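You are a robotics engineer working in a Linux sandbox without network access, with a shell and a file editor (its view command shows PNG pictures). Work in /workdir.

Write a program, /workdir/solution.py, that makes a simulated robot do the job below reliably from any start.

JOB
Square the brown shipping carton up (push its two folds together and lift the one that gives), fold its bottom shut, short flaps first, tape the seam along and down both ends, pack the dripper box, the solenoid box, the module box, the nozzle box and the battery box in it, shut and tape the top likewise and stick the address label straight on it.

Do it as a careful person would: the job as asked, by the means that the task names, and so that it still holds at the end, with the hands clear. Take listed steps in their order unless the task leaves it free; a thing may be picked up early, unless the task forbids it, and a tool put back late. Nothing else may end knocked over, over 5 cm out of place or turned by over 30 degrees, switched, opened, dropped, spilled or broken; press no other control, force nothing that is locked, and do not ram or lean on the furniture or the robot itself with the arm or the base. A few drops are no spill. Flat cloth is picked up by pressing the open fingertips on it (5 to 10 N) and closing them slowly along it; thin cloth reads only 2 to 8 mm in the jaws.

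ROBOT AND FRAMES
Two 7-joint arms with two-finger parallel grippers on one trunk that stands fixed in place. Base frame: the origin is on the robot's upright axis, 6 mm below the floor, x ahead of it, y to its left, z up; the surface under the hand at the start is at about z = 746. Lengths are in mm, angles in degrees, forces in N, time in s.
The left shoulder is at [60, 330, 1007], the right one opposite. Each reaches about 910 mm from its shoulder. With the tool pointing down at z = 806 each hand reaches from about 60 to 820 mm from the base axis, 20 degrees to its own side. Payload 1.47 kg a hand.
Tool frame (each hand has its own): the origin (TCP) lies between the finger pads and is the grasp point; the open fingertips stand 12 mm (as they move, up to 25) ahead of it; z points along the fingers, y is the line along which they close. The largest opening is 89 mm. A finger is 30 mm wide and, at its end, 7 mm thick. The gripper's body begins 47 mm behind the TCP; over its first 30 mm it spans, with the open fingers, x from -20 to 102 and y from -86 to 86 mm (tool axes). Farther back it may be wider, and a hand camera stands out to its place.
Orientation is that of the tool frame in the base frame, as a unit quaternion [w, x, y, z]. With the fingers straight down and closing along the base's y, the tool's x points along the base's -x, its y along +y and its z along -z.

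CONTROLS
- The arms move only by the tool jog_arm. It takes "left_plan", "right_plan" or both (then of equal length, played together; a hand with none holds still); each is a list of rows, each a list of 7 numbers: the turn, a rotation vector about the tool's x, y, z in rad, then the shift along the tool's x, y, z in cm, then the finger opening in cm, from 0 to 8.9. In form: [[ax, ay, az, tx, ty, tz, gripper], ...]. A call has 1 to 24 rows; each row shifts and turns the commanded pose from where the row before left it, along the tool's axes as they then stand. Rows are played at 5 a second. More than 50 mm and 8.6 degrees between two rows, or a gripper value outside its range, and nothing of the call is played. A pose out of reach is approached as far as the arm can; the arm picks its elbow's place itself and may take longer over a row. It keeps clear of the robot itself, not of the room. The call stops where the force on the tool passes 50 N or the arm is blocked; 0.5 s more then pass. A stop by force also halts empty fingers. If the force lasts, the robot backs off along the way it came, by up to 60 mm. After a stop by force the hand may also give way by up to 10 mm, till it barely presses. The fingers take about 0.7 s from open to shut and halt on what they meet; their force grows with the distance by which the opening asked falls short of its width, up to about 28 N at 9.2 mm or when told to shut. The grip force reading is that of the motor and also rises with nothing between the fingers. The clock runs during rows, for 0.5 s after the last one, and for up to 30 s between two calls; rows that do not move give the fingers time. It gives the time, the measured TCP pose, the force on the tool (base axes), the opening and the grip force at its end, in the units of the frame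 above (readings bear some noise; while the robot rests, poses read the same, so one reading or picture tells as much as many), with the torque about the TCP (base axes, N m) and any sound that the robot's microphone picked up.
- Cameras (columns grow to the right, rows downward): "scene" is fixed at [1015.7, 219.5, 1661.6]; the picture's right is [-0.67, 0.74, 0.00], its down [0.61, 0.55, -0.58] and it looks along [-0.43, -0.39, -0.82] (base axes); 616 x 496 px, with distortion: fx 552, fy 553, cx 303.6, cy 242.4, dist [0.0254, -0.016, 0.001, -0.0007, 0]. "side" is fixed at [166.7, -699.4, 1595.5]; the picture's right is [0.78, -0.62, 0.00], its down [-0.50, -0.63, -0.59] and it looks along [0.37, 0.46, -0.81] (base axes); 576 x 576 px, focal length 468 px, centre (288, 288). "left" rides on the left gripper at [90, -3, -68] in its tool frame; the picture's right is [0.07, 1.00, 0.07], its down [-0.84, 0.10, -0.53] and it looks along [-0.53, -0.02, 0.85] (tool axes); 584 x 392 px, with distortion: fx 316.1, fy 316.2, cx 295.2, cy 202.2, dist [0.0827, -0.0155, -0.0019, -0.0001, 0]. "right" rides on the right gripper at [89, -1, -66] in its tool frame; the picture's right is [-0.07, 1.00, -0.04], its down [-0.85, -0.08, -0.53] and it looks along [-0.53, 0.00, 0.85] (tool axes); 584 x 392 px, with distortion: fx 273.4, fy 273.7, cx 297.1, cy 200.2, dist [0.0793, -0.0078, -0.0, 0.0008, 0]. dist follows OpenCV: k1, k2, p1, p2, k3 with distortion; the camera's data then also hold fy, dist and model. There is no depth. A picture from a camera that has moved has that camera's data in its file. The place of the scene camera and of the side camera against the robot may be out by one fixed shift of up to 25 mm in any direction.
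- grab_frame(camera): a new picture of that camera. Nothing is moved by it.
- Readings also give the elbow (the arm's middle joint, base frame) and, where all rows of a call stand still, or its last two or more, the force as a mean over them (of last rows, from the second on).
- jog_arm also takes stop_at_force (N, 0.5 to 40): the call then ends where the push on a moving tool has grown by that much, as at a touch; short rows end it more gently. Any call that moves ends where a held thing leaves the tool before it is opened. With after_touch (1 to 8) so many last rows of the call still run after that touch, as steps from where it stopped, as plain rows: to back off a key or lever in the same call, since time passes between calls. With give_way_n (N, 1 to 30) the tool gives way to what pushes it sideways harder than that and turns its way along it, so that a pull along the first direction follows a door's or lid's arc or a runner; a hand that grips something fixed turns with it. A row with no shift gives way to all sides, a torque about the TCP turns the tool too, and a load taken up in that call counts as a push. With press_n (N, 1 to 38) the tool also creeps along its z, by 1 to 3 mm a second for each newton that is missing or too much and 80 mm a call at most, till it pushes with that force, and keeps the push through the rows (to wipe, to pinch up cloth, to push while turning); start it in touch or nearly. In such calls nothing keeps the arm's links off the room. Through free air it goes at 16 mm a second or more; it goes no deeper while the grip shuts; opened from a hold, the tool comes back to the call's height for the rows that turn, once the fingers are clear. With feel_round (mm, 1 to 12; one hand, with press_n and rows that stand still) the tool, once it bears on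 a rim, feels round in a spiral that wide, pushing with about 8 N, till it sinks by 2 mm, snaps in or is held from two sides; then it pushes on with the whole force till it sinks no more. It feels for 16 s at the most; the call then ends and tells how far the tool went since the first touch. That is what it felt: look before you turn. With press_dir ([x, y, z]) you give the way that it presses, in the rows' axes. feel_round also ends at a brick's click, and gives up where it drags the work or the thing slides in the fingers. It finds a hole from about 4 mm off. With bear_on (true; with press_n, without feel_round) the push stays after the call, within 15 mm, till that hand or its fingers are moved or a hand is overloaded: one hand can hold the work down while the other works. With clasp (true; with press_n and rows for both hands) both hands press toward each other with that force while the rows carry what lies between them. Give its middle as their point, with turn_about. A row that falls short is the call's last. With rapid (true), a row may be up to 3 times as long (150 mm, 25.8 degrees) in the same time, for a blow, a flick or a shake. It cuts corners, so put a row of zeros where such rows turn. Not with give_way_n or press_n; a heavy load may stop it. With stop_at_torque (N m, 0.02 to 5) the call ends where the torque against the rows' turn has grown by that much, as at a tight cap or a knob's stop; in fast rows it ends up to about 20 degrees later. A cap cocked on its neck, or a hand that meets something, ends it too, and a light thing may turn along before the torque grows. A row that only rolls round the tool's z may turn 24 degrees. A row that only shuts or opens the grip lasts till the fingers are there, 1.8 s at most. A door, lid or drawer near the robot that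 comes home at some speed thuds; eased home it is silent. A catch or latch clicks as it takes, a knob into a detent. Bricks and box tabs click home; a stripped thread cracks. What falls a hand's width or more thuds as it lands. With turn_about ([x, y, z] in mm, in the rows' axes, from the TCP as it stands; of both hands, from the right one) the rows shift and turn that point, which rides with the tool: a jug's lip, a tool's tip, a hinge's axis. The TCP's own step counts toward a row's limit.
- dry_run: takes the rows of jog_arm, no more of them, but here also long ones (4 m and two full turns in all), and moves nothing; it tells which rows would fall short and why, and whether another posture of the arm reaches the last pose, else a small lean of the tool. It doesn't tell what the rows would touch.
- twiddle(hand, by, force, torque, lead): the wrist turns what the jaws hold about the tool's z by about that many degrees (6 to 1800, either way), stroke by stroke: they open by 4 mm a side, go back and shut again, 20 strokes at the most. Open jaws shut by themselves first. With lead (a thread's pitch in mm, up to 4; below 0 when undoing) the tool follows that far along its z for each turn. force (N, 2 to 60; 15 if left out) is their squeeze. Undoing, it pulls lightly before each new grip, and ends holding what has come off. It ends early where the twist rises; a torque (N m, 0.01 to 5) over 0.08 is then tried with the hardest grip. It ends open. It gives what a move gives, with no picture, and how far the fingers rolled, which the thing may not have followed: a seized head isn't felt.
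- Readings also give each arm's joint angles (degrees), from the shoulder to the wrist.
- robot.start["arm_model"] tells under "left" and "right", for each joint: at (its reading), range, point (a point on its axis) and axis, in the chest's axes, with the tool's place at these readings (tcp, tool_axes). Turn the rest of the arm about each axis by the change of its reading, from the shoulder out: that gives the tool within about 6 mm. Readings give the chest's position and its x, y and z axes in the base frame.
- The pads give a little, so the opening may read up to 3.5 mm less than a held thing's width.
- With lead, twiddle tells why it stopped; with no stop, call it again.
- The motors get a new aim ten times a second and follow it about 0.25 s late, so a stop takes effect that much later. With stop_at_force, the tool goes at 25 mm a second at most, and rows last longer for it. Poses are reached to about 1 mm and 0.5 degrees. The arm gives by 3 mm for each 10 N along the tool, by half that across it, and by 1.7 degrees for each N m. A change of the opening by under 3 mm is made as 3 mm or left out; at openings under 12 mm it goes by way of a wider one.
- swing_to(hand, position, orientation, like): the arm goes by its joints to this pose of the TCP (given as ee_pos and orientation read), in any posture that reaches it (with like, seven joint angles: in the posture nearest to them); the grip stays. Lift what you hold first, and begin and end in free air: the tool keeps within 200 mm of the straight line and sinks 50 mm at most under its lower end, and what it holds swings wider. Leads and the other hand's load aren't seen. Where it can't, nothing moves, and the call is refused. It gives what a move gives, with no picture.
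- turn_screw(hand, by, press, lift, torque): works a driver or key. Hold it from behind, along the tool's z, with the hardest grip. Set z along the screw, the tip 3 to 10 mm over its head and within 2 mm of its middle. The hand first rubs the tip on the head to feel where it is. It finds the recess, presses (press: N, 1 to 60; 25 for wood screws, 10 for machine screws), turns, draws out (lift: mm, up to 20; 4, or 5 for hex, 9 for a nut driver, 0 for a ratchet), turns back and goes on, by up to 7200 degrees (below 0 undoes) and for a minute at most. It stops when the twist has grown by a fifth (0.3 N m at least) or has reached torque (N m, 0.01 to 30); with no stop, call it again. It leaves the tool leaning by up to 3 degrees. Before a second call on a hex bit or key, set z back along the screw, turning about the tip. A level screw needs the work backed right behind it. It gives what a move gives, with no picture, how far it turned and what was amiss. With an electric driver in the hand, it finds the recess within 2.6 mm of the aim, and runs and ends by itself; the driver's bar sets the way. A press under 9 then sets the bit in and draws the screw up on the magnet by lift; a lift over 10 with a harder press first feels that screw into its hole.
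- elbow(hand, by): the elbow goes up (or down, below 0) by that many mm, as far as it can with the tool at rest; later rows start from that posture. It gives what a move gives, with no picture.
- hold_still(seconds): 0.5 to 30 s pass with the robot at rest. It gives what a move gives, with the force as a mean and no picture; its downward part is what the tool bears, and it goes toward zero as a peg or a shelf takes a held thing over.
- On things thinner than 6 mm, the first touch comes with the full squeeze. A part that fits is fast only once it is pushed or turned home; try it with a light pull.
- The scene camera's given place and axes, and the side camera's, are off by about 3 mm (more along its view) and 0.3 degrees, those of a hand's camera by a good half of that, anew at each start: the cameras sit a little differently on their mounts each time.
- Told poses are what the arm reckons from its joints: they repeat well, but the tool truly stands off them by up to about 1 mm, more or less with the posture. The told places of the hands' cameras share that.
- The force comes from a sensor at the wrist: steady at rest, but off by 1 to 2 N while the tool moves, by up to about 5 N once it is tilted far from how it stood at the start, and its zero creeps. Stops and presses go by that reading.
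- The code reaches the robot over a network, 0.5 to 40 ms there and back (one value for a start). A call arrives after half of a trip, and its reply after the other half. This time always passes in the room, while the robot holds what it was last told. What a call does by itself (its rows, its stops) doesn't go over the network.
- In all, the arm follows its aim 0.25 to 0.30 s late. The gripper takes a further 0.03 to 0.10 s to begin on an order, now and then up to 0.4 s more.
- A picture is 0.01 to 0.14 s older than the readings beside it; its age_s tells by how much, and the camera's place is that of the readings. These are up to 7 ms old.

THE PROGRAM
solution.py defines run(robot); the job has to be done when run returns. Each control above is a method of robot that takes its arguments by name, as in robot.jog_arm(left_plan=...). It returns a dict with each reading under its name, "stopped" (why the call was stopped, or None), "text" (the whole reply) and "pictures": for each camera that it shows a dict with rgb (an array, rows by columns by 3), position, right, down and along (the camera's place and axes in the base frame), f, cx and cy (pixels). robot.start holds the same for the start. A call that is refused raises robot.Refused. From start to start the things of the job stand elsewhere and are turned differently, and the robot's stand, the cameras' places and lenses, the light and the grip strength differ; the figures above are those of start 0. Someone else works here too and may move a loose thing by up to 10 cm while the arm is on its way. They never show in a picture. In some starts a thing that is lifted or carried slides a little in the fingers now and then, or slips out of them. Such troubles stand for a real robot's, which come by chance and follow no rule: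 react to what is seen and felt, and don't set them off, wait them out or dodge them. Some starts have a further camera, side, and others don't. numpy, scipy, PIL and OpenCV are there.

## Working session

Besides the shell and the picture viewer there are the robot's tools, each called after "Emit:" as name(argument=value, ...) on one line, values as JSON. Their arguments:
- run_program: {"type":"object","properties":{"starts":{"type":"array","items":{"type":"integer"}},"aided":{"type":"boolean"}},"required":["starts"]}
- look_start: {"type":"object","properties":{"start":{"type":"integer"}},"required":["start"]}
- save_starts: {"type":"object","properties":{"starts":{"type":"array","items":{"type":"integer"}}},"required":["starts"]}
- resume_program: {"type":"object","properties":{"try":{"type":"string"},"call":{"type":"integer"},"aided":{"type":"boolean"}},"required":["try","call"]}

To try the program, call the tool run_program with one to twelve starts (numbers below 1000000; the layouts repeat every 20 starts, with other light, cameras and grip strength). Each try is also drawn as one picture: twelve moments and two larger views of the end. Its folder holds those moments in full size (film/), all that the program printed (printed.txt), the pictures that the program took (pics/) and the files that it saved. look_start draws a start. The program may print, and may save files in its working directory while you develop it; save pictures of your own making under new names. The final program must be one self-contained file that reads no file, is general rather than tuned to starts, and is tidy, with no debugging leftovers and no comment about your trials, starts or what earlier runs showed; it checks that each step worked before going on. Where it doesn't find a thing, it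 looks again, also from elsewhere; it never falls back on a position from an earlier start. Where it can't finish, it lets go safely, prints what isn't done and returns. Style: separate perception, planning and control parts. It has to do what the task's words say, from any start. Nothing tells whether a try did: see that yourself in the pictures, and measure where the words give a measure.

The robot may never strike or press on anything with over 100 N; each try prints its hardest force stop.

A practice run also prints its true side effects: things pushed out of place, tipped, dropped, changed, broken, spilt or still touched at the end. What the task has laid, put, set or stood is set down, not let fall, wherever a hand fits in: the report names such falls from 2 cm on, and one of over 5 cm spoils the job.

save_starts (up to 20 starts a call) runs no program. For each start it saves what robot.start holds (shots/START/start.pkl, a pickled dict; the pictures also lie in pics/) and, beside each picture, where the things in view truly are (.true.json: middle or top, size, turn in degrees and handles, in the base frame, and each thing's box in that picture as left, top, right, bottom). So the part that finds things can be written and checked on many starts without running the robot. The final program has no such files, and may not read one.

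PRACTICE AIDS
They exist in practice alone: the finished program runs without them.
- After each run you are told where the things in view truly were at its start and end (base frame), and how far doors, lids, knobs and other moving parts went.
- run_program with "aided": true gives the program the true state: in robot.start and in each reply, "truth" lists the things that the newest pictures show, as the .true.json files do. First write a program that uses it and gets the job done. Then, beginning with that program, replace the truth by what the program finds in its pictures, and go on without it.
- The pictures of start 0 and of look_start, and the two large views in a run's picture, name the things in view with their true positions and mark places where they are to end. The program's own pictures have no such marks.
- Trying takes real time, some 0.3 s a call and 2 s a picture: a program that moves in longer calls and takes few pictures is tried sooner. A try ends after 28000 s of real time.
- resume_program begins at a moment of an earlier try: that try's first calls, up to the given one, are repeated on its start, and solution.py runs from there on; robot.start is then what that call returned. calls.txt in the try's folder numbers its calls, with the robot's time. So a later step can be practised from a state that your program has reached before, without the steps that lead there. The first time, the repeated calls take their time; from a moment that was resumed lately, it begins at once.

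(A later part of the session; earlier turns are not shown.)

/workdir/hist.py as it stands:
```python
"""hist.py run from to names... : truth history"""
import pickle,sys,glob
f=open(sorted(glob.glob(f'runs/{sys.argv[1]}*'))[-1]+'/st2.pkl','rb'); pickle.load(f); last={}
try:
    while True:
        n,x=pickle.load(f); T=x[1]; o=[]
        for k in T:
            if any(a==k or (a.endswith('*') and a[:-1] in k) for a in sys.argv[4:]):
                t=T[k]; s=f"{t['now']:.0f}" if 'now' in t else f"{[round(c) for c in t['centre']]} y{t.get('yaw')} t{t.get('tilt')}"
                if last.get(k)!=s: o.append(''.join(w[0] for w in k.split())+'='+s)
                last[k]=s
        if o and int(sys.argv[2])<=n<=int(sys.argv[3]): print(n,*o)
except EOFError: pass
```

Emit:
run_program(starts=[91,75,76,78], aided=true)

```text
start 91: the program ran to its end; ended at 35 s after 17 calls; force stops 0; side effects: none; picture: runs/069_start91/film.png
truly, at the start (base frame, mm): brown shipping carton middle [616.0, -211.0, 750.0], turned -126.0 degrees; dripper box middle [599.0, 125.0, 768.0], turned 163.0 degrees; brown shipping carton inside top [584.0, -187.0, 842.0], turned -126.0 degrees; solenoid box middle [686.0, 226.0, 770.0], turned -174.0 degrees; module box middle [575.0, 250.0, 765.0], turned -90.0 degrees; nozzle box middle [717.0, -44.0, 763.0], turned 113.0 degrees; battery box middle [548.0, 26.0, 759.0], turned -83.0 degrees; address label middle [762.0, 97.0, 824.0], turned -110.0 degrees; brown shipping carton back bottom flap middle [437.0, -303.0, 761.0], turned to 0.0 degrees (shut 90.0, open 0.0); brown shipping carton right bottom flap middle [428.0, -321.0, 753.0], turned to -0.0 degrees (shut 90.0, open 0.0); brown shipping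 carton front bottom flap middle [542.0, -157.0, 750.0], turned to 0.0 degrees (shut 90.0, open 0.0); brown shipping carton left bottom flap middle [557.0, -143.0, 757.0], turned to 0.0 degrees (shut 90.0, open 0.0); brown shipping carton back wall middle [511.0, -356.0, 761.0], turned to 178.0 degrees (shut 90.0, open 0.0); brown shipping carton right wall middle [499.0, -373.0, 753.0], turned to 2.0 degrees (shut 90.0, open 0.0); brown shipping carton left wall middle [628.0, -194.0, 757.0], turned to 2.0 degrees (shut 90.0, open 0.0); brown shipping carton back top flap middle [585.0, -410.0, 761.0], turned to 0.0 degrees (shut 90.0, open 0.0)
truly, at the end (base frame, mm): brown shipping carton middle [616.0, -211.0, 750.0], turned -126.0 degrees; dripper box middle [599.0, 125.0, 768.0], turned 163.0 degrees; brown shipping carton inside top [584.0, -187.0, 842.0], turned -126.0 degrees; solenoid box middle [686.0, 226.0, 770.0], turned -174.0 degrees; module box middle [575.0, 250.0, 765.0], turned -90.0 degrees; nozzle box middle [717.0, -44.0, 763.0], turned 113.0 degrees; battery box middle [548.0, 26.0, 759.0], turned -83.0 degrees; address label middle [762.0, 97.0, 824.0], turned -110.0 degrees; brown shipping carton left bottom flap middle [557.0, -143.0, 757.0], turned to 0.0 degrees (shut 90.0, open 0.0); brown shipping carton front bottom flap middle [542.0, -157.0, 750.0], turned to 0.0 degrees (shut 90.0, open 0.0); label feeder middle [787.0, 88.0, 786.0], turned -110.0 degrees; red tape gun middle [599.0, -587.0, 778.0], turned 6.0 degrees; brown shipping carton left wall middle [628.0, -194.0, 757.0], turned to 2.0 degrees (shut 90.0, open 0.0)
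truly, parts that move: brown shipping carton back bottom flap turns from 90 (shut) to 0 (open) degrees: 0 at the start, 0 to 0 on the way, 0 at the end; brown shipping carton right bottom flap turns from 90 (shut) to 0 (open) degrees: -0 at the start, -0 to -0 on the way, -0 at the end; brown shipping carton front bottom flap turns from 90 (shut) to 0 (open) degrees: 0 at the start, 0 to 0 on the way, 0 at the end; brown shipping carton left bottom flap turns from 90 (shut) to 0 (open) degrees: 0 at the start, 0 to 0 on the way, 0 at the end; brown shipping carton back wall turns from 90 (shut) to 0 (open) degrees: 178 at the start, 178 to 178 on the way, 178 at the end; brown shipping carton right wall turns from 90 (shut) to 0 (open) degrees: 2 at the start, 2 to 2 on the way, 2 at the end; brown shipping carton left wall turns from 90 (shut) to 0 (open) degrees: 2 at the start, 2 to 2 on the way, 2 at the end; brown shipping carton back top flap turns from 90 (shut) to 0 (open) degrees: 0 at the start, 0 to 0 on the way, 0 at the end
#6 NOWAY left picture overviews 24 now [  37.   -6.   -7.  116.   -1.   71. -150.] -119.0
#10 NOWAY left picture overviews 24 now [  37.   -6.   -7.  116.   -1.   71. -150.] -125.0
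#10 NOWAY left picture overviews 24 now [  37.   -6.   -7.  116.   -1.   71. -150.] -125.0
#15 NOWAY left picture overviews 24 now [  37.   -6.   -7.  116.   -1.   71. -150.] -129.0
EXC survey:1921 Failed('not to be seen: label, feeder') #15
#17 end, real 50s cpu 16s

start 75: the program ran to its end; ended at 859 s after 525 calls; force stops 0; side effects: none; picture: runs/069_start75/film.png
truly, at the start (base frame, mm): brown shipping carton middle [447.0, -174.0, 738.0], turned 2.0 degrees; dripper box middle [413.0, 84.0, 757.0], turned 156.0 degrees; brown shipping carton inside top [448.0, -214.0, 830.0], turned 2.0 degrees; solenoid box middle [473.0, 228.0, 759.0], turned -168.0 degrees; module box middle [511.0, 67.0, 754.0], turned 76.0 degrees; nozzle box middle [583.0, 127.0, 752.0], turned -28.0 degrees; battery box middle [586.0, 27.0, 748.0], turned -177.0 degrees; address label middle [720.0, 68.0, 812.0], turned -116.0 degrees; brown shipping carton front top flap middle [443.0, -83.0, 738.0], turned to 0.0 degrees (shut 90.0, open 0.0); brown shipping carton left top flap middle [423.0, -88.0, 745.0], turned to 0.0 degrees (shut 90.0, open 0.0); brown shipping carton back top flap middle [623.0, -77.0, 748.0], turned to 0.0 degrees (shut 90.0, open 0.0); label feeder middle [743.0, 57.0, 774.0], turned -116.0 degrees; brown shipping carton right top flap middle [643.0, -80.0, 741.0], turned to -0.0 degrees (shut 90.0, open 0.0); brown shipping carton left wall middle [427.0, -175.0, 745.0], turned to 2.0 degrees (shut 90.0, open 0.0); brown shipping carton left bottom flap middle [430.0, -262.0, 745.0], turned to 0.0 degrees (shut 90.0, open 0.0); brown shipping carton front bottom flap middle [450.0, -266.0, 738.0], turned to 0.0 degrees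 (shut 90.0, open 0.0)
truly, at the end (base frame, mm): brown shipping carton middle [572.0, -188.0, 784.0], turned -85.0 degrees; dripper box middle [526.0, -130.0, 764.0], turned -84.0 degrees; brown shipping carton inside top [481.0, -197.0, 744.0], turned -85.0 degrees; solenoid box middle [541.0, -252.0, 766.0], turned -84.0 degrees; module box middle [441.0, -264.0, 761.0], turned 95.0 degrees; nozzle box middle [452.0, -174.0, 759.0], turned 97.0 degrees; battery box middle [455.0, -172.0, 785.0], turned 96.0 degrees; address label middle [720.0, 68.0, 812.0], turned -116.0 degrees; brown shipping carton left top flap middle [474.0, -130.0, 827.0], turned to 88.0 degrees (shut 90.0, open 0.0); brown shipping carton front top flap middle [536.0, -191.0, 857.0], turned to 52.4 degrees (shut 90.0, open 0.0); brown shipping carton back top flap middle [425.0, -200.0, 857.0], turned to 52.3 degrees (shut 90.0, open 0.0); brown shipping carton left wall middle [470.0, -84.0, 784.0], turned to 90.5 degrees (shut 90.0, open 0.0); brown shipping carton right top flap middle [487.0, -262.0, 827.0], turned to 88.0 degrees (shut 90.0, open 0.0); red tape gun middle [356.0, -564.0, 764.0], turned -37.0 degrees; brown shipping carton back wall middle [389.0, -204.0, 784.0], turned to 89.5 degrees (shut 90.0, open 0.0); brown shipping carton left bottom flap middle [474.0, -130.0, 742.0], turned to 89.7 degrees (shut 90.0, open 0.0)
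truly, parts that move: brown shipping carton front top flap turns from 90 (shut) to 0 (open) degrees: 0 at the start, -1 to 90.3 on the way, 52.4 at the end; brown shipping carton left top flap turns from 90 (shut) to 0 (open) degrees: 0 at the start, 0 to 97.3 on the way, 88 at the end; brown shipping carton back top flap turns from 90 (shut) to 0 (open) degrees: 0 at the start, 0 to 90.3 on the way, 52.3 at the end; brown shipping carton right top flap turns from 90 (shut) to 0 (open) degrees: -0 at the start, -0 to 99.7 on the way, 88 at the end; brown shipping carton left wall turns from 90 (shut) to 0 (open) degrees: 2 at the start, 2 to 135 on the way, 90.5 at the end; brown shipping carton left bottom flap turns from 90 (shut) to 0 (open) degrees: 0 at the start, 0 to 115.7 on the way, 89.7 at the end; brown shipping carton front bottom flap turns from 90 (shut) to 0 (open) degrees: 0 at the start, 0 to 90.3 on the way, 90 at the end; brown shipping carton back wall turns from 90 (shut) to 0 (open) degrees: 178 at the start, 45 to 178 on the way, 89.5 at the end
at_gun 12 now [ 16. -74. -51. 148. -45.  72.  -9.] 112.0
trying again: the right arm finds no clear way
#432 NOWAY right turn_gun_over flat_gun 12 now [ 16. -75. -51. 148. -45.  72. -10.] 111.0
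trying again: the right arm finds no clear way
#436 NOWAY right turn_gun_over flat_gun 12 now [ 16. -74. -51. 148. -45.  72. -10.] 112.0
not done: put the tape gun back (the right arm finds no clear way)
#462 NOWAY right turn_gun_over flat_gun 12 now [ 21. -81. -52. 147. -50.  77.  -6.] 112.0
trying again: the right arm finds no clear way
#465 NOWAY right turn_gun_over flat_gun 12 now [ 21. -80. -52. 147. -50.  77.  -5.] 111.0
trying again: the right arm finds no clear way
#468 NOWAY right turn_gun_over flat_gun 12 now [ 21. -80. -52. 147. -50.  77.  -5.] 111.0
trying again: the right arm finds no clear way
#471 NOWAY right turn_gun_over flat_gun 12 now [ 21. -80. -51. 147. -50.  77.  -5.] 112.0
trying again: the right arm finds no clear way
#472 {'stopped': 'stopped in row 5 (left hand): the held thing left the tool; the commanded pose is now the measured one'}
#476 NOWAY right turn_gun_over flat_gun 12 now [ 21. -80. -52. 147. -50.  77.  -5.] 112.0
trying again: the right arm finds no clear way
#480 NOWAY right turn_gun_over flat_gun 12 now [ 21. -80. -52. 146. -50.  77.  -5.] 113.0
trying again: the right arm finds no clear way
#484 NOWAY right turn_gun_over flat_gun 12 now [ 21. -80. -52. 147. -50.  77.  -6.] 112.0
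trying again: the right arm finds no clear way
#488 NOWAY right turn_gun_over flat_gun 12 now [ 21. -80. -52. 147. -50.  77.  -5.] 112.0
not done: put the tape gun back (the right arm finds no clear way)
#513 NOWAY right turn_gun_over flat_gun 12 now [ 26. -87. -52. 146. -55.  84.  -1.] 112.0
trying again: the right arm finds no clear way
#516 NOWAY right turn_gun_over flat_gun 12 now [ 26. -87. -52. 146. -54.  83.  -1.] 112.0
trying again: the right arm finds no clear way
#519 NOWAY right turn_gun_over flat_gun 12 now [ 26. -87. -51. 146. -54.  84.  -1.] 112.0
trying again: the right arm finds no clear way
#522 NOWAY right turn_gun_over flat_gun 12 now [ 26. -87. -52. 146. -55.  83.  -1.] 111.0
EXC tape:2364 > insist:2051 > lay_tape:2337 > insist:2051 > present_gun:2299 > take_gun:2286 > flat_gun:2271 > turn_gun_over:2255 > _approach:2591 > approach:1797 NoWay('the right arm finds no clear way') #522
#523 {'stopped': 'stopped in row 4 (left hand): the held thing left the tool; the commanded pose is now the measured one'}
#525 end, real 1234s cpu 71s

start 76: the program ran to its end; ended at 1129 s after 664 calls; force stops 0; side effects: none; picture: runs/069_start76/film.png
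truly, at the start (base frame, mm): brown shipping carton middle [498.0, 73.0, 738.0], turned -96.0 degrees; dripper box middle [722.0, 221.0, 756.0], turned -41.0 degrees; brown shipping carton inside top [459.0, 77.0, 830.0], turned -96.0 degrees; solenoid box middle [326.0, 317.0, 758.0], turned -10.0 degrees; module box middle [300.0, 423.0, 753.0], turned 23.0 degrees; nozzle box middle [335.0, 224.0, 751.0], turned 76.0 degrees; battery box middle [548.0, 241.0, 747.0], turned 17.0 degrees; address label middle [627.0, 381.0, 811.0], turned -47.0 degrees; brown shipping carton left wall middle [500.0, 93.0, 745.0], turned to 2.0 degrees (shut 90.0, open 0.0); brown shipping carton left bottom flap middle [413.0, 102.0, 745.0], turned to 0.0 degrees (shut 90.0, open 0.0); brown shipping carton front bottom flap middle [408.0, 83.0, 738.0], turned to 0.0 degrees (shut 90.0, open 0.0); brown shipping carton back wall middle [480.0, -106.0, 748.0], turned to 178.0 degrees (shut 90.0, open 0.0); brown shipping carton back bottom flap middle [389.0, -96.0, 748.0], turned to 0.0 degrees (shut 90.0, open 0.0); brown shipping carton right wall middle [478.0, -126.0, 741.0], turned to 2.0 degrees (shut 90.0, open 0.0); brown shipping carton left top flap middle [587.0, 85.0, 745.0], turned to 0.0 degrees (shut 90.0, open 0.0); brown shipping carton front top flap middle [589.0, 64.0, 738.0], turned to 0.0 degrees (shut 90.0, open 0.0)
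truly, at the end (base frame, mm): brown shipping carton middle [558.0, -109.0, 784.0], turned -81.0 degrees; dripper box middle [513.0, -53.0, 763.0], turned 100.0 degrees; brown shipping carton inside top [468.0, -124.0, 744.0], turned -81.0 degrees; solenoid box middle [435.0, -63.0, 765.0], turned -79.0 degrees; module box middle [527.0, -177.0, 760.0], turned 102.0 degrees; nozzle box middle [470.0, -148.0, 758.0], turned 100.0 degrees; battery box middle [468.0, -147.0, 784.0], turned 101.0 degrees; address label middle [627.0, 381.0, 811.0], turned -47.0 degrees; red tape gun middle [670.0, -304.0, 765.0], turned 83.0 degrees; brown shipping carton right wall middle [486.0, -235.0, 784.0], turned to 89.5 degrees (shut 90.0, open 0.0); brown shipping carton right top flap middle [478.0, -190.0, 825.0], turned to 90.0 degrees (shut 90.0, open 0.0); brown shipping carton right bottom flap middle [478.0, -190.0, 742.0], turned to 89.7 degrees (shut 90.0, open 0.0); brown shipping carton front top flap middle [513.0, -116.0, 829.0], turned to 90.3 degrees (shut 90.0, open 0.0); brown shipping carton front bottom flap middle [513.0, -116.0, 738.0], turned to 90.0 degrees (shut 90.0, open 0.0); brown shipping carton back top flap middle [422.0, -133.0, 829.0], turned to 90.2 degrees (shut 90.0, open 0.0); brown shipping carton back bottom flap middle [422.0, -133.0, 738.0], turned to 90.0 degrees (shut 90.0, open 0.0)
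truly, parts that move: brown shipping carton left wall turns from 90 (shut) to 0 (open) degrees: 2 at the start, 2 to 135 on the way, 89.5 at the end; brown shipping carton left bottom flap turns from 90 (shut) to 0 (open) degrees: 0 at the start, 0 to 115.5 on the way, 89.7 at the end; brown shipping carton front bottom flap turns from 90 (shut) to 0 (open) degrees: 0 at the start, 0 to 90.3 on the way, 90 at the end; brown shipping carton back wall turns from 90 (shut) to 0 (open) degrees: 178 at the start, 45 to 178 on the way, 90.5 at the end; brown shipping carton back bottom flap turns from 90 (shut) to 0 (open) degrees: 0 at the start, -0.8 to 90.3 on the way, 90 at the end; brown shipping carton right wall turns from 90 (shut) to 0 (open) degrees: 2 at the start, 2 to 135 on the way, 89.5 at the end; brown shipping carton left top flap turns from 90 (shut) to 0 (open) degrees: 0 at the start, 0 to 99.2 on the way, 90 at the end; brown shipping carton front top flap turns from 90 (shut) to 0 (open) degrees: 0 at the start, -1.2 to 90.3 on the way, 90.3 at the end
#23 surv;   fit tube [0.82] [-10.5 -33.7] [-11.   -5.1]
#39 squa;   chose place to work  9 ([465.0, -120.0], -80)
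  chose room to clasp  9 
#53 stan; #96 fold; #159 {'heard': 'snap'}
#179 tape; #208 turn;   close dripper -580 [-167.4   70.5] 57
trying again: the dripper box has been moved
#252 drip; #275 sole; #303 modu; #330 nozz; #352 batt; #393 fold; #454 {'right hand out of reach, approached as far as the arm can': 'row 2 (row 2: the arm would meet the other arm; short by 12.0 mm and 0.0 degrees)'}
trying again: right hand out of reach, approached as far as the arm can
#456 NOWAY right reach put_on_bench 1 now [  67.   29.    8.   87.  -63.   89. -119.] -1.0
#459 {'heard': 'snap'}
  fit shut [0.59, 0.59] None None
  fit shut [0.57, 0.57] None None
  fit shut [0.57, 0.57] None None
  fit shut [0.64, 0.64] [  1.3 -18.7] [-0.3 -0.6]
#560 {'right hand out of reach, approached as far as the arm can': 'row 2 (row 2: the arm would meet the other arm; short by 6.0 mm and 0.0 degrees)'}
trying again: right hand out of reach, approached as far as the arm can
#562 NOWAY right reach put_on_bench 1 now [  62.   30.   16.   87.  -65.   93. -117.] 2.0
  fit shut [0.63, 0.63] [ 1.1 -4.2] [-0.6 -1.5]
#654 {'right hand out of reach, approached as far as the arm can': 'row 2 (row 2: the arm would meet the other arm; short by 4.0 mm and 0.0 degrees)'}
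EXC tape:2364 > insist:2051 > lay_tape:2352 > move:1716 > check:1691 Failed('right hand out of reach, approached as far as the arm can') #654
#656 NOWAY right reach put_on_bench 1 now [  64.   30.   14.   86.  -64.   94. -118.] 2.0
#664 end, real 1714s cpu 86s

start 78: the program ran to its end; ended at 1008 s after 606 calls; force stops 0; side effects: none; picture: runs/069_start78/film.png
truly, at the start (base frame, mm): brown shipping carton middle [560.0, -305.0, 734.0], turned -108.0 degrees; dripper box middle [434.0, 7.0, 752.0], turned 85.0 degrees; brown shipping carton inside top [523.0, -293.0, 826.0], turned -108.0 degrees; solenoid box middle [522.0, 0.0, 754.0], turned -86.0 degrees; module box middle [542.0, 174.0, 749.0], turned -106.0 degrees; nozzle box middle [539.0, -108.0, 747.0], turned 141.0 degrees; battery box middle [409.0, -92.0, 743.0], turned -88.0 degrees; address label middle [700.0, -69.0, 808.0], turned -112.0 degrees; brown shipping carton left bottom flap middle [483.0, -259.0, 741.0], turned to 0.0 degrees (shut 90.0, open 0.0); brown shipping carton front bottom flap middle [473.0, -277.0, 734.0], turned to 0.0 degrees (shut 90.0, open 0.0); brown shipping carton left wall middle [566.0, -285.0, 741.0], turned to 2.0 degrees (shut 90.0, open 0.0); brown shipping carton back bottom flap middle [419.0, -449.0, 744.0], turned to 0.0 degrees (shut 90.0, open 0.0); brown shipping carton right bottom flap middle [417.0, -469.0, 737.0], turned to -0.0 degrees (shut 90.0, open 0.0); brown shipping carton back wall middle [506.0, -476.0, 744.0], turned to 178.0 degrees (shut 90.0, open 0.0); brown shipping carton right wall middle [500.0, -496.0, 737.0], turned to 2.0 degrees (shut 90.0, open 0.0); brown shipping carton left top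 flap middle [650.0, -312.0, 741.0], turned to 0.0 degrees (shut 90.0, open 0.0)
truly, at the end (base frame, mm): brown shipping carton middle [526.0, -277.0, 780.0], turned -85.0 degrees; dripper box middle [480.0, -219.0, 759.0], turned -85.0 degrees; brown shipping carton inside top [435.0, -285.0, 740.0], turned -85.0 degrees; solenoid box middle [407.0, -225.0, 761.0], turned 95.0 degrees; module box middle [488.0, -341.0, 756.0], turned -83.0 degrees; nozzle box middle [432.0, -295.0, 753.0], turned 96.0 degrees; battery box middle [432.0, -290.0, 778.0], turned 95.0 degrees; address label middle [700.0, -69.0, 808.0], turned -112.0 degrees; brown shipping carton front top flap middle [490.0, -280.0, 853.0], turned to 52.2 degrees (shut 90.0, open 0.0); brown shipping carton left top flap middle [429.0, -219.0, 823.0], turned to 87.7 degrees (shut 90.0, open 0.0); brown shipping carton back top flap middle [379.0, -289.0, 853.0], turned to 52.1 degrees (shut 90.0, open 0.0); brown shipping carton left wall middle [425.0, -173.0, 780.0], turned to 90.1 degrees (shut 90.0, open 0.0); brown shipping carton right top flap middle [441.0, -351.0, 823.0], turned to 87.7 degrees (shut 90.0, open 0.0); red tape gun middle [587.0, -508.0, 761.0], turned 158.0 degrees; brown shipping carton back wall middle [343.0, -292.0, 780.0], turned to 89.9 degrees (shut 90.0, open 0.0); brown shipping carton left bottom flap middle [429.0, -219.0, 738.0], turned to 89.7 degrees (shut 90.0, open 0.0)
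truly, parts that move: brown shipping carton left bottom flap turns from 90 (shut) to 0 (open) degrees: 0 at the start, 0 to 114.6 on the way, 89.7 at the end; brown shipping carton front bottom flap turns from 90 (shut) to 0 (open) degrees: 0 at the start, 0 to 90.3 on the way, 90 at the end; brown shipping carton left wall turns from 90 (shut) to 0 (open) degrees: 2 at the start, 2 to 135 on the way, 90.1 at the end; brown shipping carton back bottom flap turns from 90 (shut) to 0 (open) degrees: 0 at the start, -0.7 to 90.3 on the way, 90 at the end; brown shipping carton right bottom flap turns from 90 (shut) to 0 (open) degrees: -0 at the start, -0.3 to 115.9 on the way, 89.7 at the end; brown shipping carton back wall turns from 90 (shut) to 0 (open) degrees: 178 at the start, 45 to 178 on the way, 89.9 at the end; brown shipping carton right wall turns from 90 (shut) to 0 (open) degrees: 2 at the start, 2 to 135 on the way, 90.1 at the end; brown shipping carton left top flap turns from 90 (shut) to 0 (open) degrees: 0 at the start, 0 to 97.4 on the way, 87.7 at the end
. 101. -90.] 166.0
trying again: the right arm finds no clear way
#500 NOWAY right take_gun return_gun 3 now [106. -63. -91.  67. -40. 100. -91.] 166.0
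trying again: the right arm finds no clear way
#506 NOWAY right take_gun return_gun 3 now [107. -63. -91.  67. -40. 100. -91.] 166.0
not done: put the tape gun back (the right arm finds no clear way)
#530 NOWAY right take_gun present_gun 3 now [ 59. -39. -72. 126. -42.  48.   7.] 145.0
trying again: the right arm finds no clear way
#533 NOWAY right take_gun present_gun 3 now [ 60. -39. -72. 126. -41.  48.   7.] 145.0
trying again: the right arm finds no clear way
#537 NOWAY right take_gun present_gun 3 now [ 60. -38. -72. 126. -41.  48.   7.] 145.0
trying again: the right arm finds no clear way
#540 NOWAY right take_gun present_gun 3 now [ 59. -38. -72. 126. -41.  48.   7.] 145.0
trying again: the right arm finds no clear way
#541 {'stopped': 'stopped in row 4 (left hand): the held thing left the tool; the commanded pose is now the measured one'}
#547 NOWAY right take_gun return_gun 3 now [ 59. -38. -72. 126. -42.  48.   7.] 144.0
trying again: the right arm finds no clear way
#553 NOWAY right take_gun return_gun 3 now [ 59. -38. -72. 126. -41.  48.   7.] 144.0
trying again: the right arm finds no clear way
#559 NOWAY right take_gun return_gun 3 now [ 60. -38. -72. 126. -41.  48.   7.] 145.0
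trying again: the right arm finds no clear way
#565 NOWAY right take_gun return_gun 3 now [ 60. -38. -72. 126. -41.  48.   7.] 144.0
not done: put the tape gun back (the right arm finds no clear way)
#585 {'stopped': 'stopped in row 1 (left hand): the held thing left the tool; the commanded pose is now the measured one'}
#594 NOWAY right take_gun present_gun 3 now [ 61. -42. -72. 126. -46.  51.  10.] 146.0
trying again: the right arm finds no clear way
#597 NOWAY right take_gun present_gun 3 now [ 62. -42. -73. 125. -45.  51.  10.] 147.0
trying again: the right arm finds no clear way
#600 NOWAY right take_gun present_gun 3 now [ 61. -42. -72. 126. -46.  50.   9.] 146.0
trying again: the right arm finds no clear way
#603 NOWAY right take_gun present_gun 3 now [ 61. -42. -73. 126. -46.  50.  10.] 146.0
EXC tape:2364 > insist:2051 > lay_tape:2337 > insist:2051 > present_gun:2299 > take_gun:2288 > _approach:2591 > approach:1797 NoWay('the right arm finds no clear way') #603
#604 {'stopped': 'stopped in row 4 (left hand): the held thing left the tool; the commanded pose is now the measured one'}
#606 end, real 1481s cpu 76s
```

```bash
cd /workdir; for s in 75 78; do head -c 1500 runs/069_start$s/printed.txt | cut -c1-220; echo; echo ----; done
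```

```text
#13 surv; #62 squa; #79 stan; #119 fold; #177 {'heard': 'snap'}
#182 {'stopped': 'stopped (right hand): the held thing left the tool; the commanded pose is now the measured one', 'stopped (right hand)': 'the held thing left the tool; the commanded pose is now the measured one'}
trying again: the gun has slipped out of the fingers
#189 NOWAY right turn_gun_over flat_gun 12 now [  7. -61. -32. 156. -44.  64.  44.] 78.0
trying again: the right arm finds no clear way
#193 NOWAY right turn_gun_over flat_gun 12 now [  6. -61. -32. 156. -44.  64.  44.] 78.0
trying again: the right arm finds no clear way
#197 NOWAY right turn_gun_over flat_gun 12 now [  6. -61. -32. 156. -44.  64.  43.] 79.0
not done: put the tape gun back (the right arm finds no clear way)
#205 tape; #235 turn; #258 drip; #284 sole; #310 modu; #338 nozz; #363 batt; #406 fold; #409 NOWAY right turn_gun_over flat_gun 12 now [ 16. -74. -51. 148. -45.  72.  -9.] 111.0
trying again: the right arm finds no clear way
#412 NOWAY right turn_gun_over flat_gun 12 now [ 16. -74. -51. 147. -45.  72. -10.] 114.0
trying again: the right arm finds no clear way
#415 NOWAY right turn_gun_over flat_gun 12 now [ 16. -74. -51. 147. -45.  72.  -9.] 113.0
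trying again: the right arm finds no clear way
#418 NOWAY right turn_gun_over flat_gun 12 now [ 16. -74. -51. 148. -45.  72.  -9.] 112.0
trying again: the right arm finds no clear way
#419 {'stopped': 'stopped in row 4 (left hand): the held thing left the tool; the commanded pose is now 

----
#13 surv; #52 squa; #64 stan; #106 fold; #123 swing posture off by 28
#124 swing posture off by 23
#125 swing posture off by 20
#171 {'heard': 'snap'}
#175 {'stopped': 'stopped (right hand): the held thing left the tool; the commanded pose is now the measured one', 'heard': 'thud', 'stopped (right hand)': 'the held thing left the tool; the commanded pose is now the mea
trying again: the gun has slipped out of the fingers
#176 {'stopped': 'stopped in row 1 (right hand): the held thing left the tool; the commanded pose is now the measured one'}
  fit taped [0.6, 0.84] [-61.2  -4.5] [8.8 0.1]
#208 tape; #244 turn; #269 drip; #298 sole; trying again: the fingers have come down on something at the module box
#308 {'right hand out of reach, approached as far as the arm can': 'row 11 (row 11: the arm is stretched; short by 17.0 mm and 0.0 degrees)'}
#320 {'stopped': 'stopped in row 2 (right hand): the held thing left the tool; the commanded pose is now the measured one'}
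#337 modu; #360 nozz;   chose way to take th 9 
  chose room for the b 9 
#386 batt; #431 fold;   gun [-2.4 -1.  16.4]
trying again: the tape gun has slid in the fingers
  gun [-3.  -1.3 14.5]
trying again: the tape gun has slid in the fingers
#475 {'stopped': 'stopped in row 17 (right hand): the held thing left the tool; the commanded pose is now the measured one', 'heard': 'thud'}
trying again: the gun has slipped out of the fingers
#482 NOWAY right take_gun present_gun 3 now [107. -63. -92.  66. -40. 1

----
```

```bash
cd /workdir && W=120 ./tr 069_75 176 183; python3 hist.py 069_start75 176 185 'red*'; echo; W=120 ./tr 069_78 170 177;  python3 hist.py 069_start78 170 180 'red*' carton; W=120 ./tr 069_78 436 476 | cut -c1-118
```

```text
#176 t307 lay_tape.move | r [ 455.6 10.2 1171.4] F[ 0.5 0.3 -4.1] w22.1 
#177 t310 lay_tape.move | r [ 501.7 -243.5 1207.6] F[-0.1 0.9 -4. ] w22.1 {'heard': 'snap'}
#178 t311 lay_tape.move | l [ 540.5 -64.8 1037.5] F[0.2 1.1 0.3] w0.0 
#179 t313 swing put_on_bench.reach | r [ 509.2 -302. 1141.9] F[ 0. 0.9 -4.4] w22.1 
#180 t315 swing put_on_bench.reach | r [ 499.4 -368. 1062.5] F[ 0.3 0.2 -4.2] w22.1 
#181 t318 swing put_on_bench.reach | r [ 459.8 -434.8 968.4] F[-0.1 0.4 -4. ] w22.1 
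#182 t320 swing put_on_bench.reach | r [ 383.1 -483.3 876.6] F[ 0.3 0.3 -0.1] w0.0 {'stopped': 'stopped (right hand): th
#183 t321 clear_hands.withdraw | l [ 540.8 -65. 1038.6] F[0.2 1. 0.2] w0.0 
176 rtg=[462, -26, 1114] y-78.0 t90
177 rtg=[506, -266, 1143] y-76.0 t90
178 rtg=[507, -266, 1143] y-76.0 t90
179 rtg=[516, -291, 1075] y52.0 t88
180 rtg=[541, -345, 1013] y19.0 t67
181 rtg=[524, -441, 947] y-19.0 t35
182 rtg=[356, -566, 765] y-37.0 t180
183 rtg=[356, -564, 764] y-37.0 t176

#170 t313 lay_tape.move | r [ 416.1 -40.1 1037.2] F[-0.6 5.5 -1.9] w22.4 {'heard': 'rip'}
#171 t317 lay_tape.move | r [ 422.8 -117.2 1171.8] F[-0.3 0. -3.7] w22.1 {'heard': 'snap'}
#172 t320 lay_tape.move | r [ 442.4 -361.9 1200.3] F[-0.6 0.5 -3.8] w22.1 
#173 t321 lay_tape.move | l [ 500.6 -189. 1034.2] F[0.1 0.2 0.6] w0.0 
#174 t322 swing put_on_bench.reach | r [ 472. -425.8 1155.6] F[-0.1 0.6 -4.3] w22.1 
#175 t324 swing put_on_bench.reach | r [ 488.8 -494.4 1111.5] F[-0.5 0.1 -0.7] w0.0 {'stopped': 'stopped (right hand): t
#176 t324 clear_hands.withdraw | l [ 500.9 -188.8 1034.2] F[0.2 0.3 0.4] w0.0 {'stopped': 'stopped in row 1 (right hand)
#177 t325 clear_hands.withdraw | l [ 500.7 -188.6 1035.2] F[0.4 0.3 0.3] w0.0 | r [ 488.7 -494.4 1111.3] F[-0.5 0. -0.6]
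170 rtg=[421, -94, 1009] y-85.0 t90
171 rtg=[426, -149, 1119] y-84.0 t90
172 rtg=[445, -384, 1139] y-70.0 t91
173 rtg=[446, -384, 1139] y-71.0 t91
174 rtg=[458, -422, 1092] y119.0 t77
179 rtg=[505, -469, 760] y152.0 t176
180 rtg=[505, -468, 760] y152.0 t176
#436 t799 grip_gun.move | r [ 360.6 -805.6 762.8] F[-0.4 0.4 0.3] w55.9 
#437 pic right
#438 t801 grip_gun.grip | r [ 360.8 -805.6 762.3] F[-0.2 0.3 0.5] w22.1 
#439 t802 take_gun.shift | r [ 361.3 -805.6 775.4] F[-0.7 0.3 -3.8] w22.1 
#440 t803 take_gun.shift | r [ 361.6 -805.3 875.2] F[ 0. 0.3 -4.2] w22.1 
#441 t808 present_gun._approach | r [ 452.3 -482.4 1073.1] F[-0.5 0.6 -3.7] w22.1 
#442 t809 present_gun._approach | r [ 450.6 -483.1 1073.6] F[-0.3 0.2 -3.8] w22.1 
#443 pic right
#444 t813 put_on_bench.reach | r [ 361.7 -806. 872.7] F[-0.2 0.6 -4.3] w22.1 
#445 t814 put_on_bench.reach | r [ 361.8 -805.4 872.3] F[-0.6 0.1 -4.2] w22.1 
#446 t820 set_down.move | r [ 361.9 -805. 761.9] F[-0.5 -0.1 -1.6] w22.1 {'stopped': 'touch'}
#447 t821 set_down.grip | r [ 361.7 -803.8 761.6] F[-0.4 0.2 -0.1] w55.6 
#448 t823 put_on_bench.move | r [ 363.1 -801.9 871.8] F[-0.9 0.3 0.1] w55.6 
#449 t825 clear_hands.withdraw | r [ 363. -802.2 1002.4] F[-0.2 -0.1 0.3] w55.6 
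#450 t826 picture._approach | r [ 350.2 -789.7 1002.9] F[-0.2 0.5 0.1] w88.9 
#451 pic right
#452 t827 take_gun._approach | r [ 366.1 -799.8 871.8] F[-0.4 0.1 0.1] w55.6 
#453 t832 grip_gun.move | r [ 366.6 -799.7 761.1] F[-0.4 0.3 0.3] w55.6 
#454 pic right
#455 t834 grip_gun.grip | r [ 366.4 -799.9 761.3] F[0.1 0. 0.2] w22.1 
#456 t835 take_gun.shift | r [ 365.9 -800.1 773.1] F[-0.4 0. -4.1] w22.1 
#457 t836 take_gun.shift | r [ 365.7 -799.9 873.8] F[-0.6 0.3 -4. ] w22.1 
#458 t841 present_gun._approach | r [ 451.5 -481.7 1072.7] F[-0.1 0. -3.9] w22.1 
#459 pic right
#460 t846 put_on_bench.reach | r [ 362.1 -803.7 870.9] F[-0.2 0.3 -4. ] w22.1 
#461 t846 put_on_bench.reach | r [ 361.7 -805.1 872. ] F[-0.5 0.4 -4. ] w22.1 
#462 t852 set_down.move | r [ 362. -805.3 761.2] F[-0.6 0.4 -2.1] w22.1 {'stopped': 'touch'}
#463 t853 set_down.grip | r [ 362.7 -804.3 761.3] F[-0.7 0.2 0. ] w55.6 
#464 t854 put_on_bench.move | r [ 363.1 -802. 871.7] F[-0.2 0.6 0.2] w55.6 
#465 t856 clear_hands.withdraw | r [ 363.3 -802.2 1003.5] F[-0.5 0.2 0.1] w55.6 
#466 t858 picture._approach | r [ 349.5 -790.8 1004. ] F[-0.6 0.6 -0.4] w88.9 
#467 pic right
#468 t859 take_gun._approach | r [ 361.3 -803.9 872.9] F[-0.5 0.7 0.2] w55.6 
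#469 t860 take_gun._approach | r [ 360.6 -805.4 870.7] F[-0.4 0.6 -0.2] w55.6 
#470 t864 grip_gun.move | r [ 360.5 -804.7 760.8] F[-0.3 0. 0.3] w55.6 
#471 pic right
#472 t866 grip_gun.grip | r [ 360.5 -804.9 761.2] F[ 0.3 -0.2 0.3] w22.1 
#473 t868 take_gun.shift | r [ 360. -805.5 773.4] F[ 0. 0.2 -4.4] w22.1 
#474 t869 take_gun.shift | r [ 361. -805.2 873.6] F[-0.7 0.4 -4.2] w22.1 
#475 t873 present_gun._approach | r [ 433.7 -546.3 1032.4] F[-0.4 -0.2 0.2] w0.0 {'stopped': 'stopped in row 17 (right
#476 t874 clear_hands.withdraw | r [ 433.3 -546.3 1033.7] F[-0.2 -0.2 0.4] w0.0 
```

```bash
cd /workdir && cat tr.py | head -30; cat hist.py; grep -l "gun has sl" runs/*/printed.txt | while read f; do echo "$f: out $(grep -c 'gun has slipped' $f) slid $(grep -c 'gun has slid' $f)"; done; ls runs | sed -n '/^055/,$p' | tr '\n' ' '
```

```text
import json,glob
def truth(i):
    d={}
    for f in glob.glob(f'shots/{i}/pics/*.true.json'):
        for t in json.load(open(f))['things']: d[t['name']]=t
    return d
"""hist.py run from to names... : truth history"""
import pickle,sys,glob
f=open(sorted(glob.glob(f'runs/{sys.argv[1]}*'))[-1]+'/st2.pkl','rb'); pickle.load(f); last={}
try:
    while True:
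        n,x=pickle.load(f); T=x[1]; o=[]
        for k in T:
            if any(a==k or (a.endswith('*') and a[:-1] in k) for a in sys.argv[4:]):
                t=T[k]; s=f"{t['now']:.0f}" if 'now' in t else f"{[round(c) for c in t['centre']]} y{t.get('yaw')} t{t.get('tilt')}"
                if last.get(k)!=s: o.append(''.join(w[0] for w in k.split())+'='+s)
                last[k]=s
        if o and int(sys.argv[2])<=n<=int(sys.argv[3]): print(n,*o)
except EOFError: pass
runs/062_start47/printed.txt: out 1 slid 0
runs/062_start63/printed.txt: out 1 slid 0
runs/065_start63/printed.txt: out 0 slid 1
runs/066_start71/printed.txt: out 0 slid 1
runs/066_start73/printed.txt: out 1 slid 0
runs/069_start75/printed.txt: out 1 slid 0
runs/069_start78/printed.txt: out 2 slid 2
055_start42 056_start50 056_start51 056_start52 056_start53 057_start54 057_start55 057_start56 057_start57 058_start56 059_start56 060_start56 061_start40 061_start41 061_start58 061_start59 062_start44 062_start47 062_start49 062_start63 063_start63 064_start63 065_start63 066_start69 066_start70 066_start71 066_start73 067_start73 068_start69 069_start75 069_start76 069_start78 069_start91 
```

```bash
cd /workdir && cat parts/30_planning.py; grep -n "^GUN" parts/*.py
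```

```text
# ======================================================================================
# PLANNING
# ======================================================================================

class Arm:
    """Kinematics and bulk of one arm. Every method works on many postures at once."""

    HAND_BALLS = np.array([
        (0, -28, -68, 25), (0, 28, -68, 25), (0, -20, -112, 33), (0, 20, -112, 33), (-42, 0, -101, 22),
        (0, 0, -160, 46), (0, 0, -210, 42), (0, 0, -260, 46), (92, 0, -83, 19), (60, 0, -106, 10)], float)
    ARM_RADII = vec(65, 62, 65, 60, 50, 52, 50, 48, 58, 54, 50)

    def __init__(self, model, chest):
        self.rest = vec(*model["at"])
        self.limits = np.array(model["range"], float)
        self.points = np.array(model["point"], float) + chest
        self.axes = np.array([unit(a) for a in model["axis"]])
        self.tcp = vec(*model["tcp"]) + chest
        self.tool = Rotation.from_matrix(np.array(model["tool_axes"]).T).as_matrix()
        self.skew = [np.cross(np.eye(3), a) for a in self.axes]
        self.shoulder = self.points[0]
        spread = np.random.default_rng(0).uniform(-1, 1, (72, 7))
        self.seeds = np.vstack([self.rest, vec(0, 0, 0, 110, 0, 50, 0) + spread * vec(130, 70, 130, 50, 150, 90, 160)])

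    def forward(self, q):
        """TCP, tool axes, and each joint's point and axis."""
        R = np.broadcast_to(np.eye(3), q.shape[:-1] + (3, 3))
        t = np.zeros(q.shape[:-1] + (3,))
        angles = np.radians(q - self.rest)[..., None, None]
        points, axes = [], []
        for i, K in enumerate(self.skew):
            points.append(R @ self.points[i] + t)
            axes.append(R @ self.axes[i])
            a = angles[..., i, :, :]
            R = R @ (np.eye(3) + np.sin(a) * K + (1 - np.cos(a)) * (K @ K))
            t = points[-1] - R @ self.points[i]
        return R @ self.tcp + t, R @ self.tool, np.stack(points, -2), np.stack(axes, -2)

    def converge(self, q, pose, rounds):
        """Move postures to a pose by the least joint motion, as the robot's own control does."""
        for _ in range(rounds):
            p, R, points, axes = self.forward(q)
            error = np.hstack([(pose.p - p) / 300, Rotation.from_matrix(pose.R @ R.transpose(0, 2, 1)).as_rotvec()])
            size = np.linalg.norm(error, axis=1)
            if size.max() < 2e-3:
                break
            error *= np.minimum(1, 0.4 / np.maximum(size, 1e-9))[:, None]
            Jt = np.concatenate([np.cross(axes, p[:, None] - points) / 300, axes], 2)
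            change = Jt @ np.linalg.solve(Jt.transpose(0, 2, 1) @ Jt + 1e-3 * np.eye(6), error[..., None])
            q = np.clip(q + np.degrees(change[..., 0]), self.limits[:, 0], self.limits[:, 1])
        return q, size < 6e-3

    def postures(self, pose, near):
        """A spread of different postures that reach a pose."""
        q, good = self.converge(np.vstack([near, self.seeds]), pose, 40)
        q = q[good]
        return q[np.sort(np.unique(np.round(q / 12), axis=0, return_index=True)[1])]

    def follow(self, q, rows):
        """The postures along the rows from each starting posture, and whether each got through."""
        trail, good = [], np.ones(len(q), bool)
        for pose in rows:
            q = q.copy()
            if good.any():
                q[good], good[good.copy()] = self.converge(q[good], pose, 5)
            trail.append(q)
        return np.stack(trail, 1), good

    def balls(self, q, opening, load=None):
        """Centres and radii of balls that cover the arm, the hand and what it carries."""
        p, R, points, axes = self.forward(q)
        shoulder, upper, elbow, wrist = (points[..., i, :] for i in (0, 2, 3, 4))
        along = axes[..., 4, :] * np.sign(np.sum(axes[..., 4, :] * (wrist - elbow), -1, keepdims=True))
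        at_elbow, at_wrist = elbow + 55 * axes[..., 3, :], wrist + 55 * axes[..., 5, :]
        arm = np.stack([(shoulder + upper) / 2, upper * .8 + shoulder * .2, at_elbow, elbow - 25 * axes[..., 3, :],
                        at_elbow * .6 + (wrist - 210 * along) * .4, wrist - 275 * along, wrist - 185 * along,
                        at_wrist - 95 * along, at_wrist, wrist, p - 270 * R[..., 2]], -2)
        fingers = [(0, side * (opening / 2 + 4), tip_reach(opening) - back, 13) for side in (-1, 1) for back in (14, 38)]
        knuckles = [(0, side * (40 + opening * .38), -46 - opening * .2, 13) for side in (-1, 1)]
        local = np.vstack([self.HAND_BALLS, knuckles, fingers] + ([] if load is None else [load]))
        hand = p[..., None, :] + local[:, :3] @ np.swapaxes(R, -1, -2)
        return np.concatenate([arm, hand], -2), np.concatenate([self.ARM_RADII, local[:, 3]])

    def self_clearance(self, centres, radii):
        """Gap between the hand and the arm's own column, upper arm and forearm."""
        n = len(self.ARM_RADII)
        gaps = np.linalg.norm(centres[..., n:, None, :] - centres[..., None, :n - 4, :], axis=-1)
        gaps = (gaps - radii[n:, None] - radii[None, :n - 4]).min((-1, -2))
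        offset = centres[..., n - 5:, :] - self.shoulder
        offset[..., 2] = np.maximum(offset[..., 2], 0)
        return np.minimum(gaps, (np.linalg.norm(offset, axis=-1) - radii[n - 5:] - 85).min(-1))


class Bulk(namedtuple("Bulk", "centres radii late", defaults=(False,))):
    """The balls of an arm in one or more postures; if `late`, they count only at the end of a path."""

    def padded(self, by):
        return self._replace(radii=self.radii + by)


class MotionPlanner:
    """Chooses postures and ways that keep the arms within their ranges and off the room.

    `other` is the bulk of the other arm. `touched` names the obstacles, or the other hand,
    that the hand itself is meant to come close to; the arm still keeps off them.
    """

    def __init__(self, start):
        chest = vec(*start["chest position"])
        self.arms = {hand: Arm(start["arm_model"][hand], chest) for hand in OTHER}
        self.obstacles = {"mast": Block(chest, np.eye(3), vec(40, 40, 900))}
        self.loads = {LEFT: None, RIGHT: None}

    def supposing(self, loads=(), **obstacles):
        """A planner for a later time, when loads and obstacles have changed; None stands for a thing that is gone."""
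        later = copy.copy(self)
        later.loads = {**self.loads, **dict(loads)}
        later.obstacles = {name: block for name, block in {**self.obstacles, **obstacles}.items() if block}
        return later

    def mind_wall(self, bulk):
        """An arm has touched something. If that can have been the wall, the wall is nearer than it seemed."""
        wall = self.obstacles["wall"]
        gap = (wall.distance(bulk.centres) - bulk.radii).min()
        if gap < 30:
            self.obstacles["wall"] = wall._replace(half=wall.half + max(gap + 4, 0))

    @staticmethod
    def rows(path, start=None):
        return densify({0: start or path[0]}, {0: path}, 35, 8)[0]

    def bulk(self, hand, postures, opening):
        few = postures[np.unique(np.linspace(0, len(postures) - 1, 7).astype(int))]
        return Bulk(*self.arms[hand].balls(few, opening, self.loads[hand]))

    def clearance(self, hand, q, opening, other=None, touched=()):
        arm, links = self.arms[hand], len(Arm.ARM_RADII)
        centres, radii = arm.balls(q, opening, self.loads[hand])
        gap = arm.self_clearance(centres, radii)
        for theirs in [] if other is None else other.centres:
            apart = distance.cdist(centres.reshape(-1, 3), theirs).reshape(centres.shape[:-1] + (len(theirs),))
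            if OTHER[hand] in touched:
                apart[..., links:, links:] = np.inf
            gap = np.minimum(gap, (apart - radii[:, None] - other.radii).min((-1, -2)))
        for name, block in self.obstacles.items():
            count = links if name in touched else None
            gap = np.minimum(gap, (block.distance(centres[..., :count, :]) - radii[:count]).min(-1))
        return gap

    def rate(self, hand, starts, rows, other=None, touched=()):
        """Score the rows as played from each starting posture; above zero means safe."""
        arm = self.arms[hand]
        trail, good = arm.follow(starts, rows)
        score = np.full(len(starts), -1e3)
        if good.any():
            q = trail[good]
            gap = self.clearance(hand, q, rows[-1].g, None if other and other.late else other, touched).min(1)
            gap = np.minimum(gap, self.clearance(hand, q[:, -1], rows[-1].g, other, touched))
            slack = np.minimum(q - arm.limits[:, 0], arm.limits[:, 1] - q).min((1, 2))
            jump = np.abs(np.diff(np.concatenate([starts[good, None], q], 1), axis=1)).max((1, 2))
            bend = q[..., 3].min(1)
            score[good] = np.min([gap, 1.5 * (slack - 4), 2.5 * (26 - jump), bend - 32], 0)
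        return score, trail

    def straight_way(self, hand, q, here, path, other, beside, touched):
        """Poses that lead from here to the start of a path without a change of posture, or None."""
        for rise in (None, 0, 90):
            top = max(here.p[2], path[0].p[2]) + (rise or 0)
            way = [pose._replace(p=at_height(pose.p, top)) for pose in (here, path[0]) if rise is not None] + path[:1]
            score, trail = self.rate(hand, q[None], self.rows(way, here), other)
            if score[0] > 10 and np.abs(np.diff(trail[0], axis=0, prepend=q[None])).max() < 15:
                return way if self.rate(hand, trail[:, -1], self.rows(path), beside, touched)[0][0] > 10 else None
        return None

    def joint_way(self, hand, start, goal, opening, other):
        """Postures that lead from start to goal by straight moves of the joints, or None."""
        arm = self.arms[hand]
        ends = self.clearance(hand, np.array([start, goal]), opening, other)

        def clear(a, b, gap_a, gap_b):
            t = np.linspace(0, 1, 25)
            q = a[..., None, :] + (b - a)[..., None, :] * t[:, None]
            wanted = np.minimum(20, np.minimum(gap_a - 2 + 60 * t, gap_b - 2 + 60 * (1 - t)))
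            return (self.clearance(hand, q, opening, other) >= wanted).all(-1)

        if ends[1] < min(12, self.clearance(hand, goal, opening) - 1):
            return None
        if clear(start, goal, *ends):
            return [goal]
        random = np.random.default_rng(0)
        for spread in (15, 30, 50, 80):
            via = start + (goal - start) * random.uniform(0, 1, (120, 1)) + random.normal(0, spread, (120, 7))
            via = np.clip(via, arm.limits[:, 0] + 8, arm.limits[:, 1] - 8)
            via = via[(self.clearance(hand, via, opening, other) > 25) & (via[:, 3] > 40)]
            if len(via):
                via = via[clear(start, via, ends[0], 99) & clear(via, goal, 99, ends[1])]
            if len(via):
                length = np.linalg.norm(via - start, axis=1) + np.linalg.norm(via - goal, axis=1)
                return [via[length.argmin()], goal]
        return None

    def best_trails(self, hand, path, near, other=None, touched=()):
        """The series of postures in which a path can be played, the best first, with their scores."""
        arm = self.arms[hand]
        starts = arm.postures(path[0], near)
        if not len(starts):
            return [], []
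        score, trail = self.rate(hand, starts, self.rows(path), other, touched)
        elbow = arm.forward(trail)[2][..., 3, 2].min(1) - arm.shoulder[2]
        merit = np.minimum(score, 25) + elbow / 25 - np.abs(starts - near)[:, :6].sum(1) / 45
        order = [i for i in np.argsort(-merit) if score[i] > 0]
        return trail[order], score[order]

    def expected_bulk(self, hand, path, near, touched):
        """The room that an arm will most likely take up on a path."""
        trails = self.best_trails(hand, path, near, None, touched)[0]
        return self.bulk(hand, trails[0], path[-1].g) if len(trails) else None

    def pairing(self, holding, working, near, touched):
        """The margin, and the right arm's bulk, with which it works while the left stays at the end of its path."""
        ends, scores = self.best_trails(LEFT, holding, self.arms[LEFT].rest, None, touched)
        best = 0, None
        for trail, score in zip(*self.best_trails(RIGHT, working, near, None, touched)) if len(ends) else ():
            if min(score, 18) > best[0]:
                bulk = Bulk(*self.arms[RIGHT].balls(trail, 0, self.loads[RIGHT]), late=True)
                margin = min(score, np.minimum(scores, self.clearance(LEFT, ends[:, -1], 0, bulk, touched)).max())
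                best = max(best, (margin, bulk), key=score_of)
        return best

    def margin(self, hand, path, touched=()):
        """How safely an arm could play a path in its best posture."""
        return max(self.best_trails(hand, path, self.arms[hand].rest, None, touched)[1], default=0)

parts/10_geometry.py:198:GUN_HALF, GUN_GRIP, GUN_ROLL, GUN_ROLLER = vec(154, 63, 29), vec(-58, 16.5, 0), vec(38, -9, 0), vec(143, 52, 0)
parts/10_geometry.py:199:GUN_PIVOT, GUN_REST = vec(-40, 16.5, 18), 46.5
parts/10_geometry.py:200:GUN_AXLE = 58       # height of the roll's axle when the gun stands on edge
parts/22_things.py:122:GUN_HUB = "solenoid", GUN_ROLL + circle(38) - 26 * Z
parts/22_things.py:123:GUN_HUB_BACK = "solenoid", GUN_ROLL + circle(38)[14:23] + 24 * Z
parts/22_things.py:124:GUN_TAPE = "orange", np.vstack([GUN_ROLL + circle(55) + side * TAPE * Z for side in (-1, 1)])
parts/22_things.py:125:GUN_PLATE = "grey", np.array([(-41, -21, 28), (64, -21, 28), (143, 52, 28), (-41, 35, 28)])
parts/22_things.py:126:GUN_HANDLE, GUN_NECK, GUN_BUTT = (("solenoid", spanning(x, (6.5, 26.5), (-14, 14)).corners())
parts/22_things.py:128:GUN_RESTS = {"flat": (rot(X, 180), GUN_HALF[2], (GUN_HUB, GUN_HANDLE)),
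```

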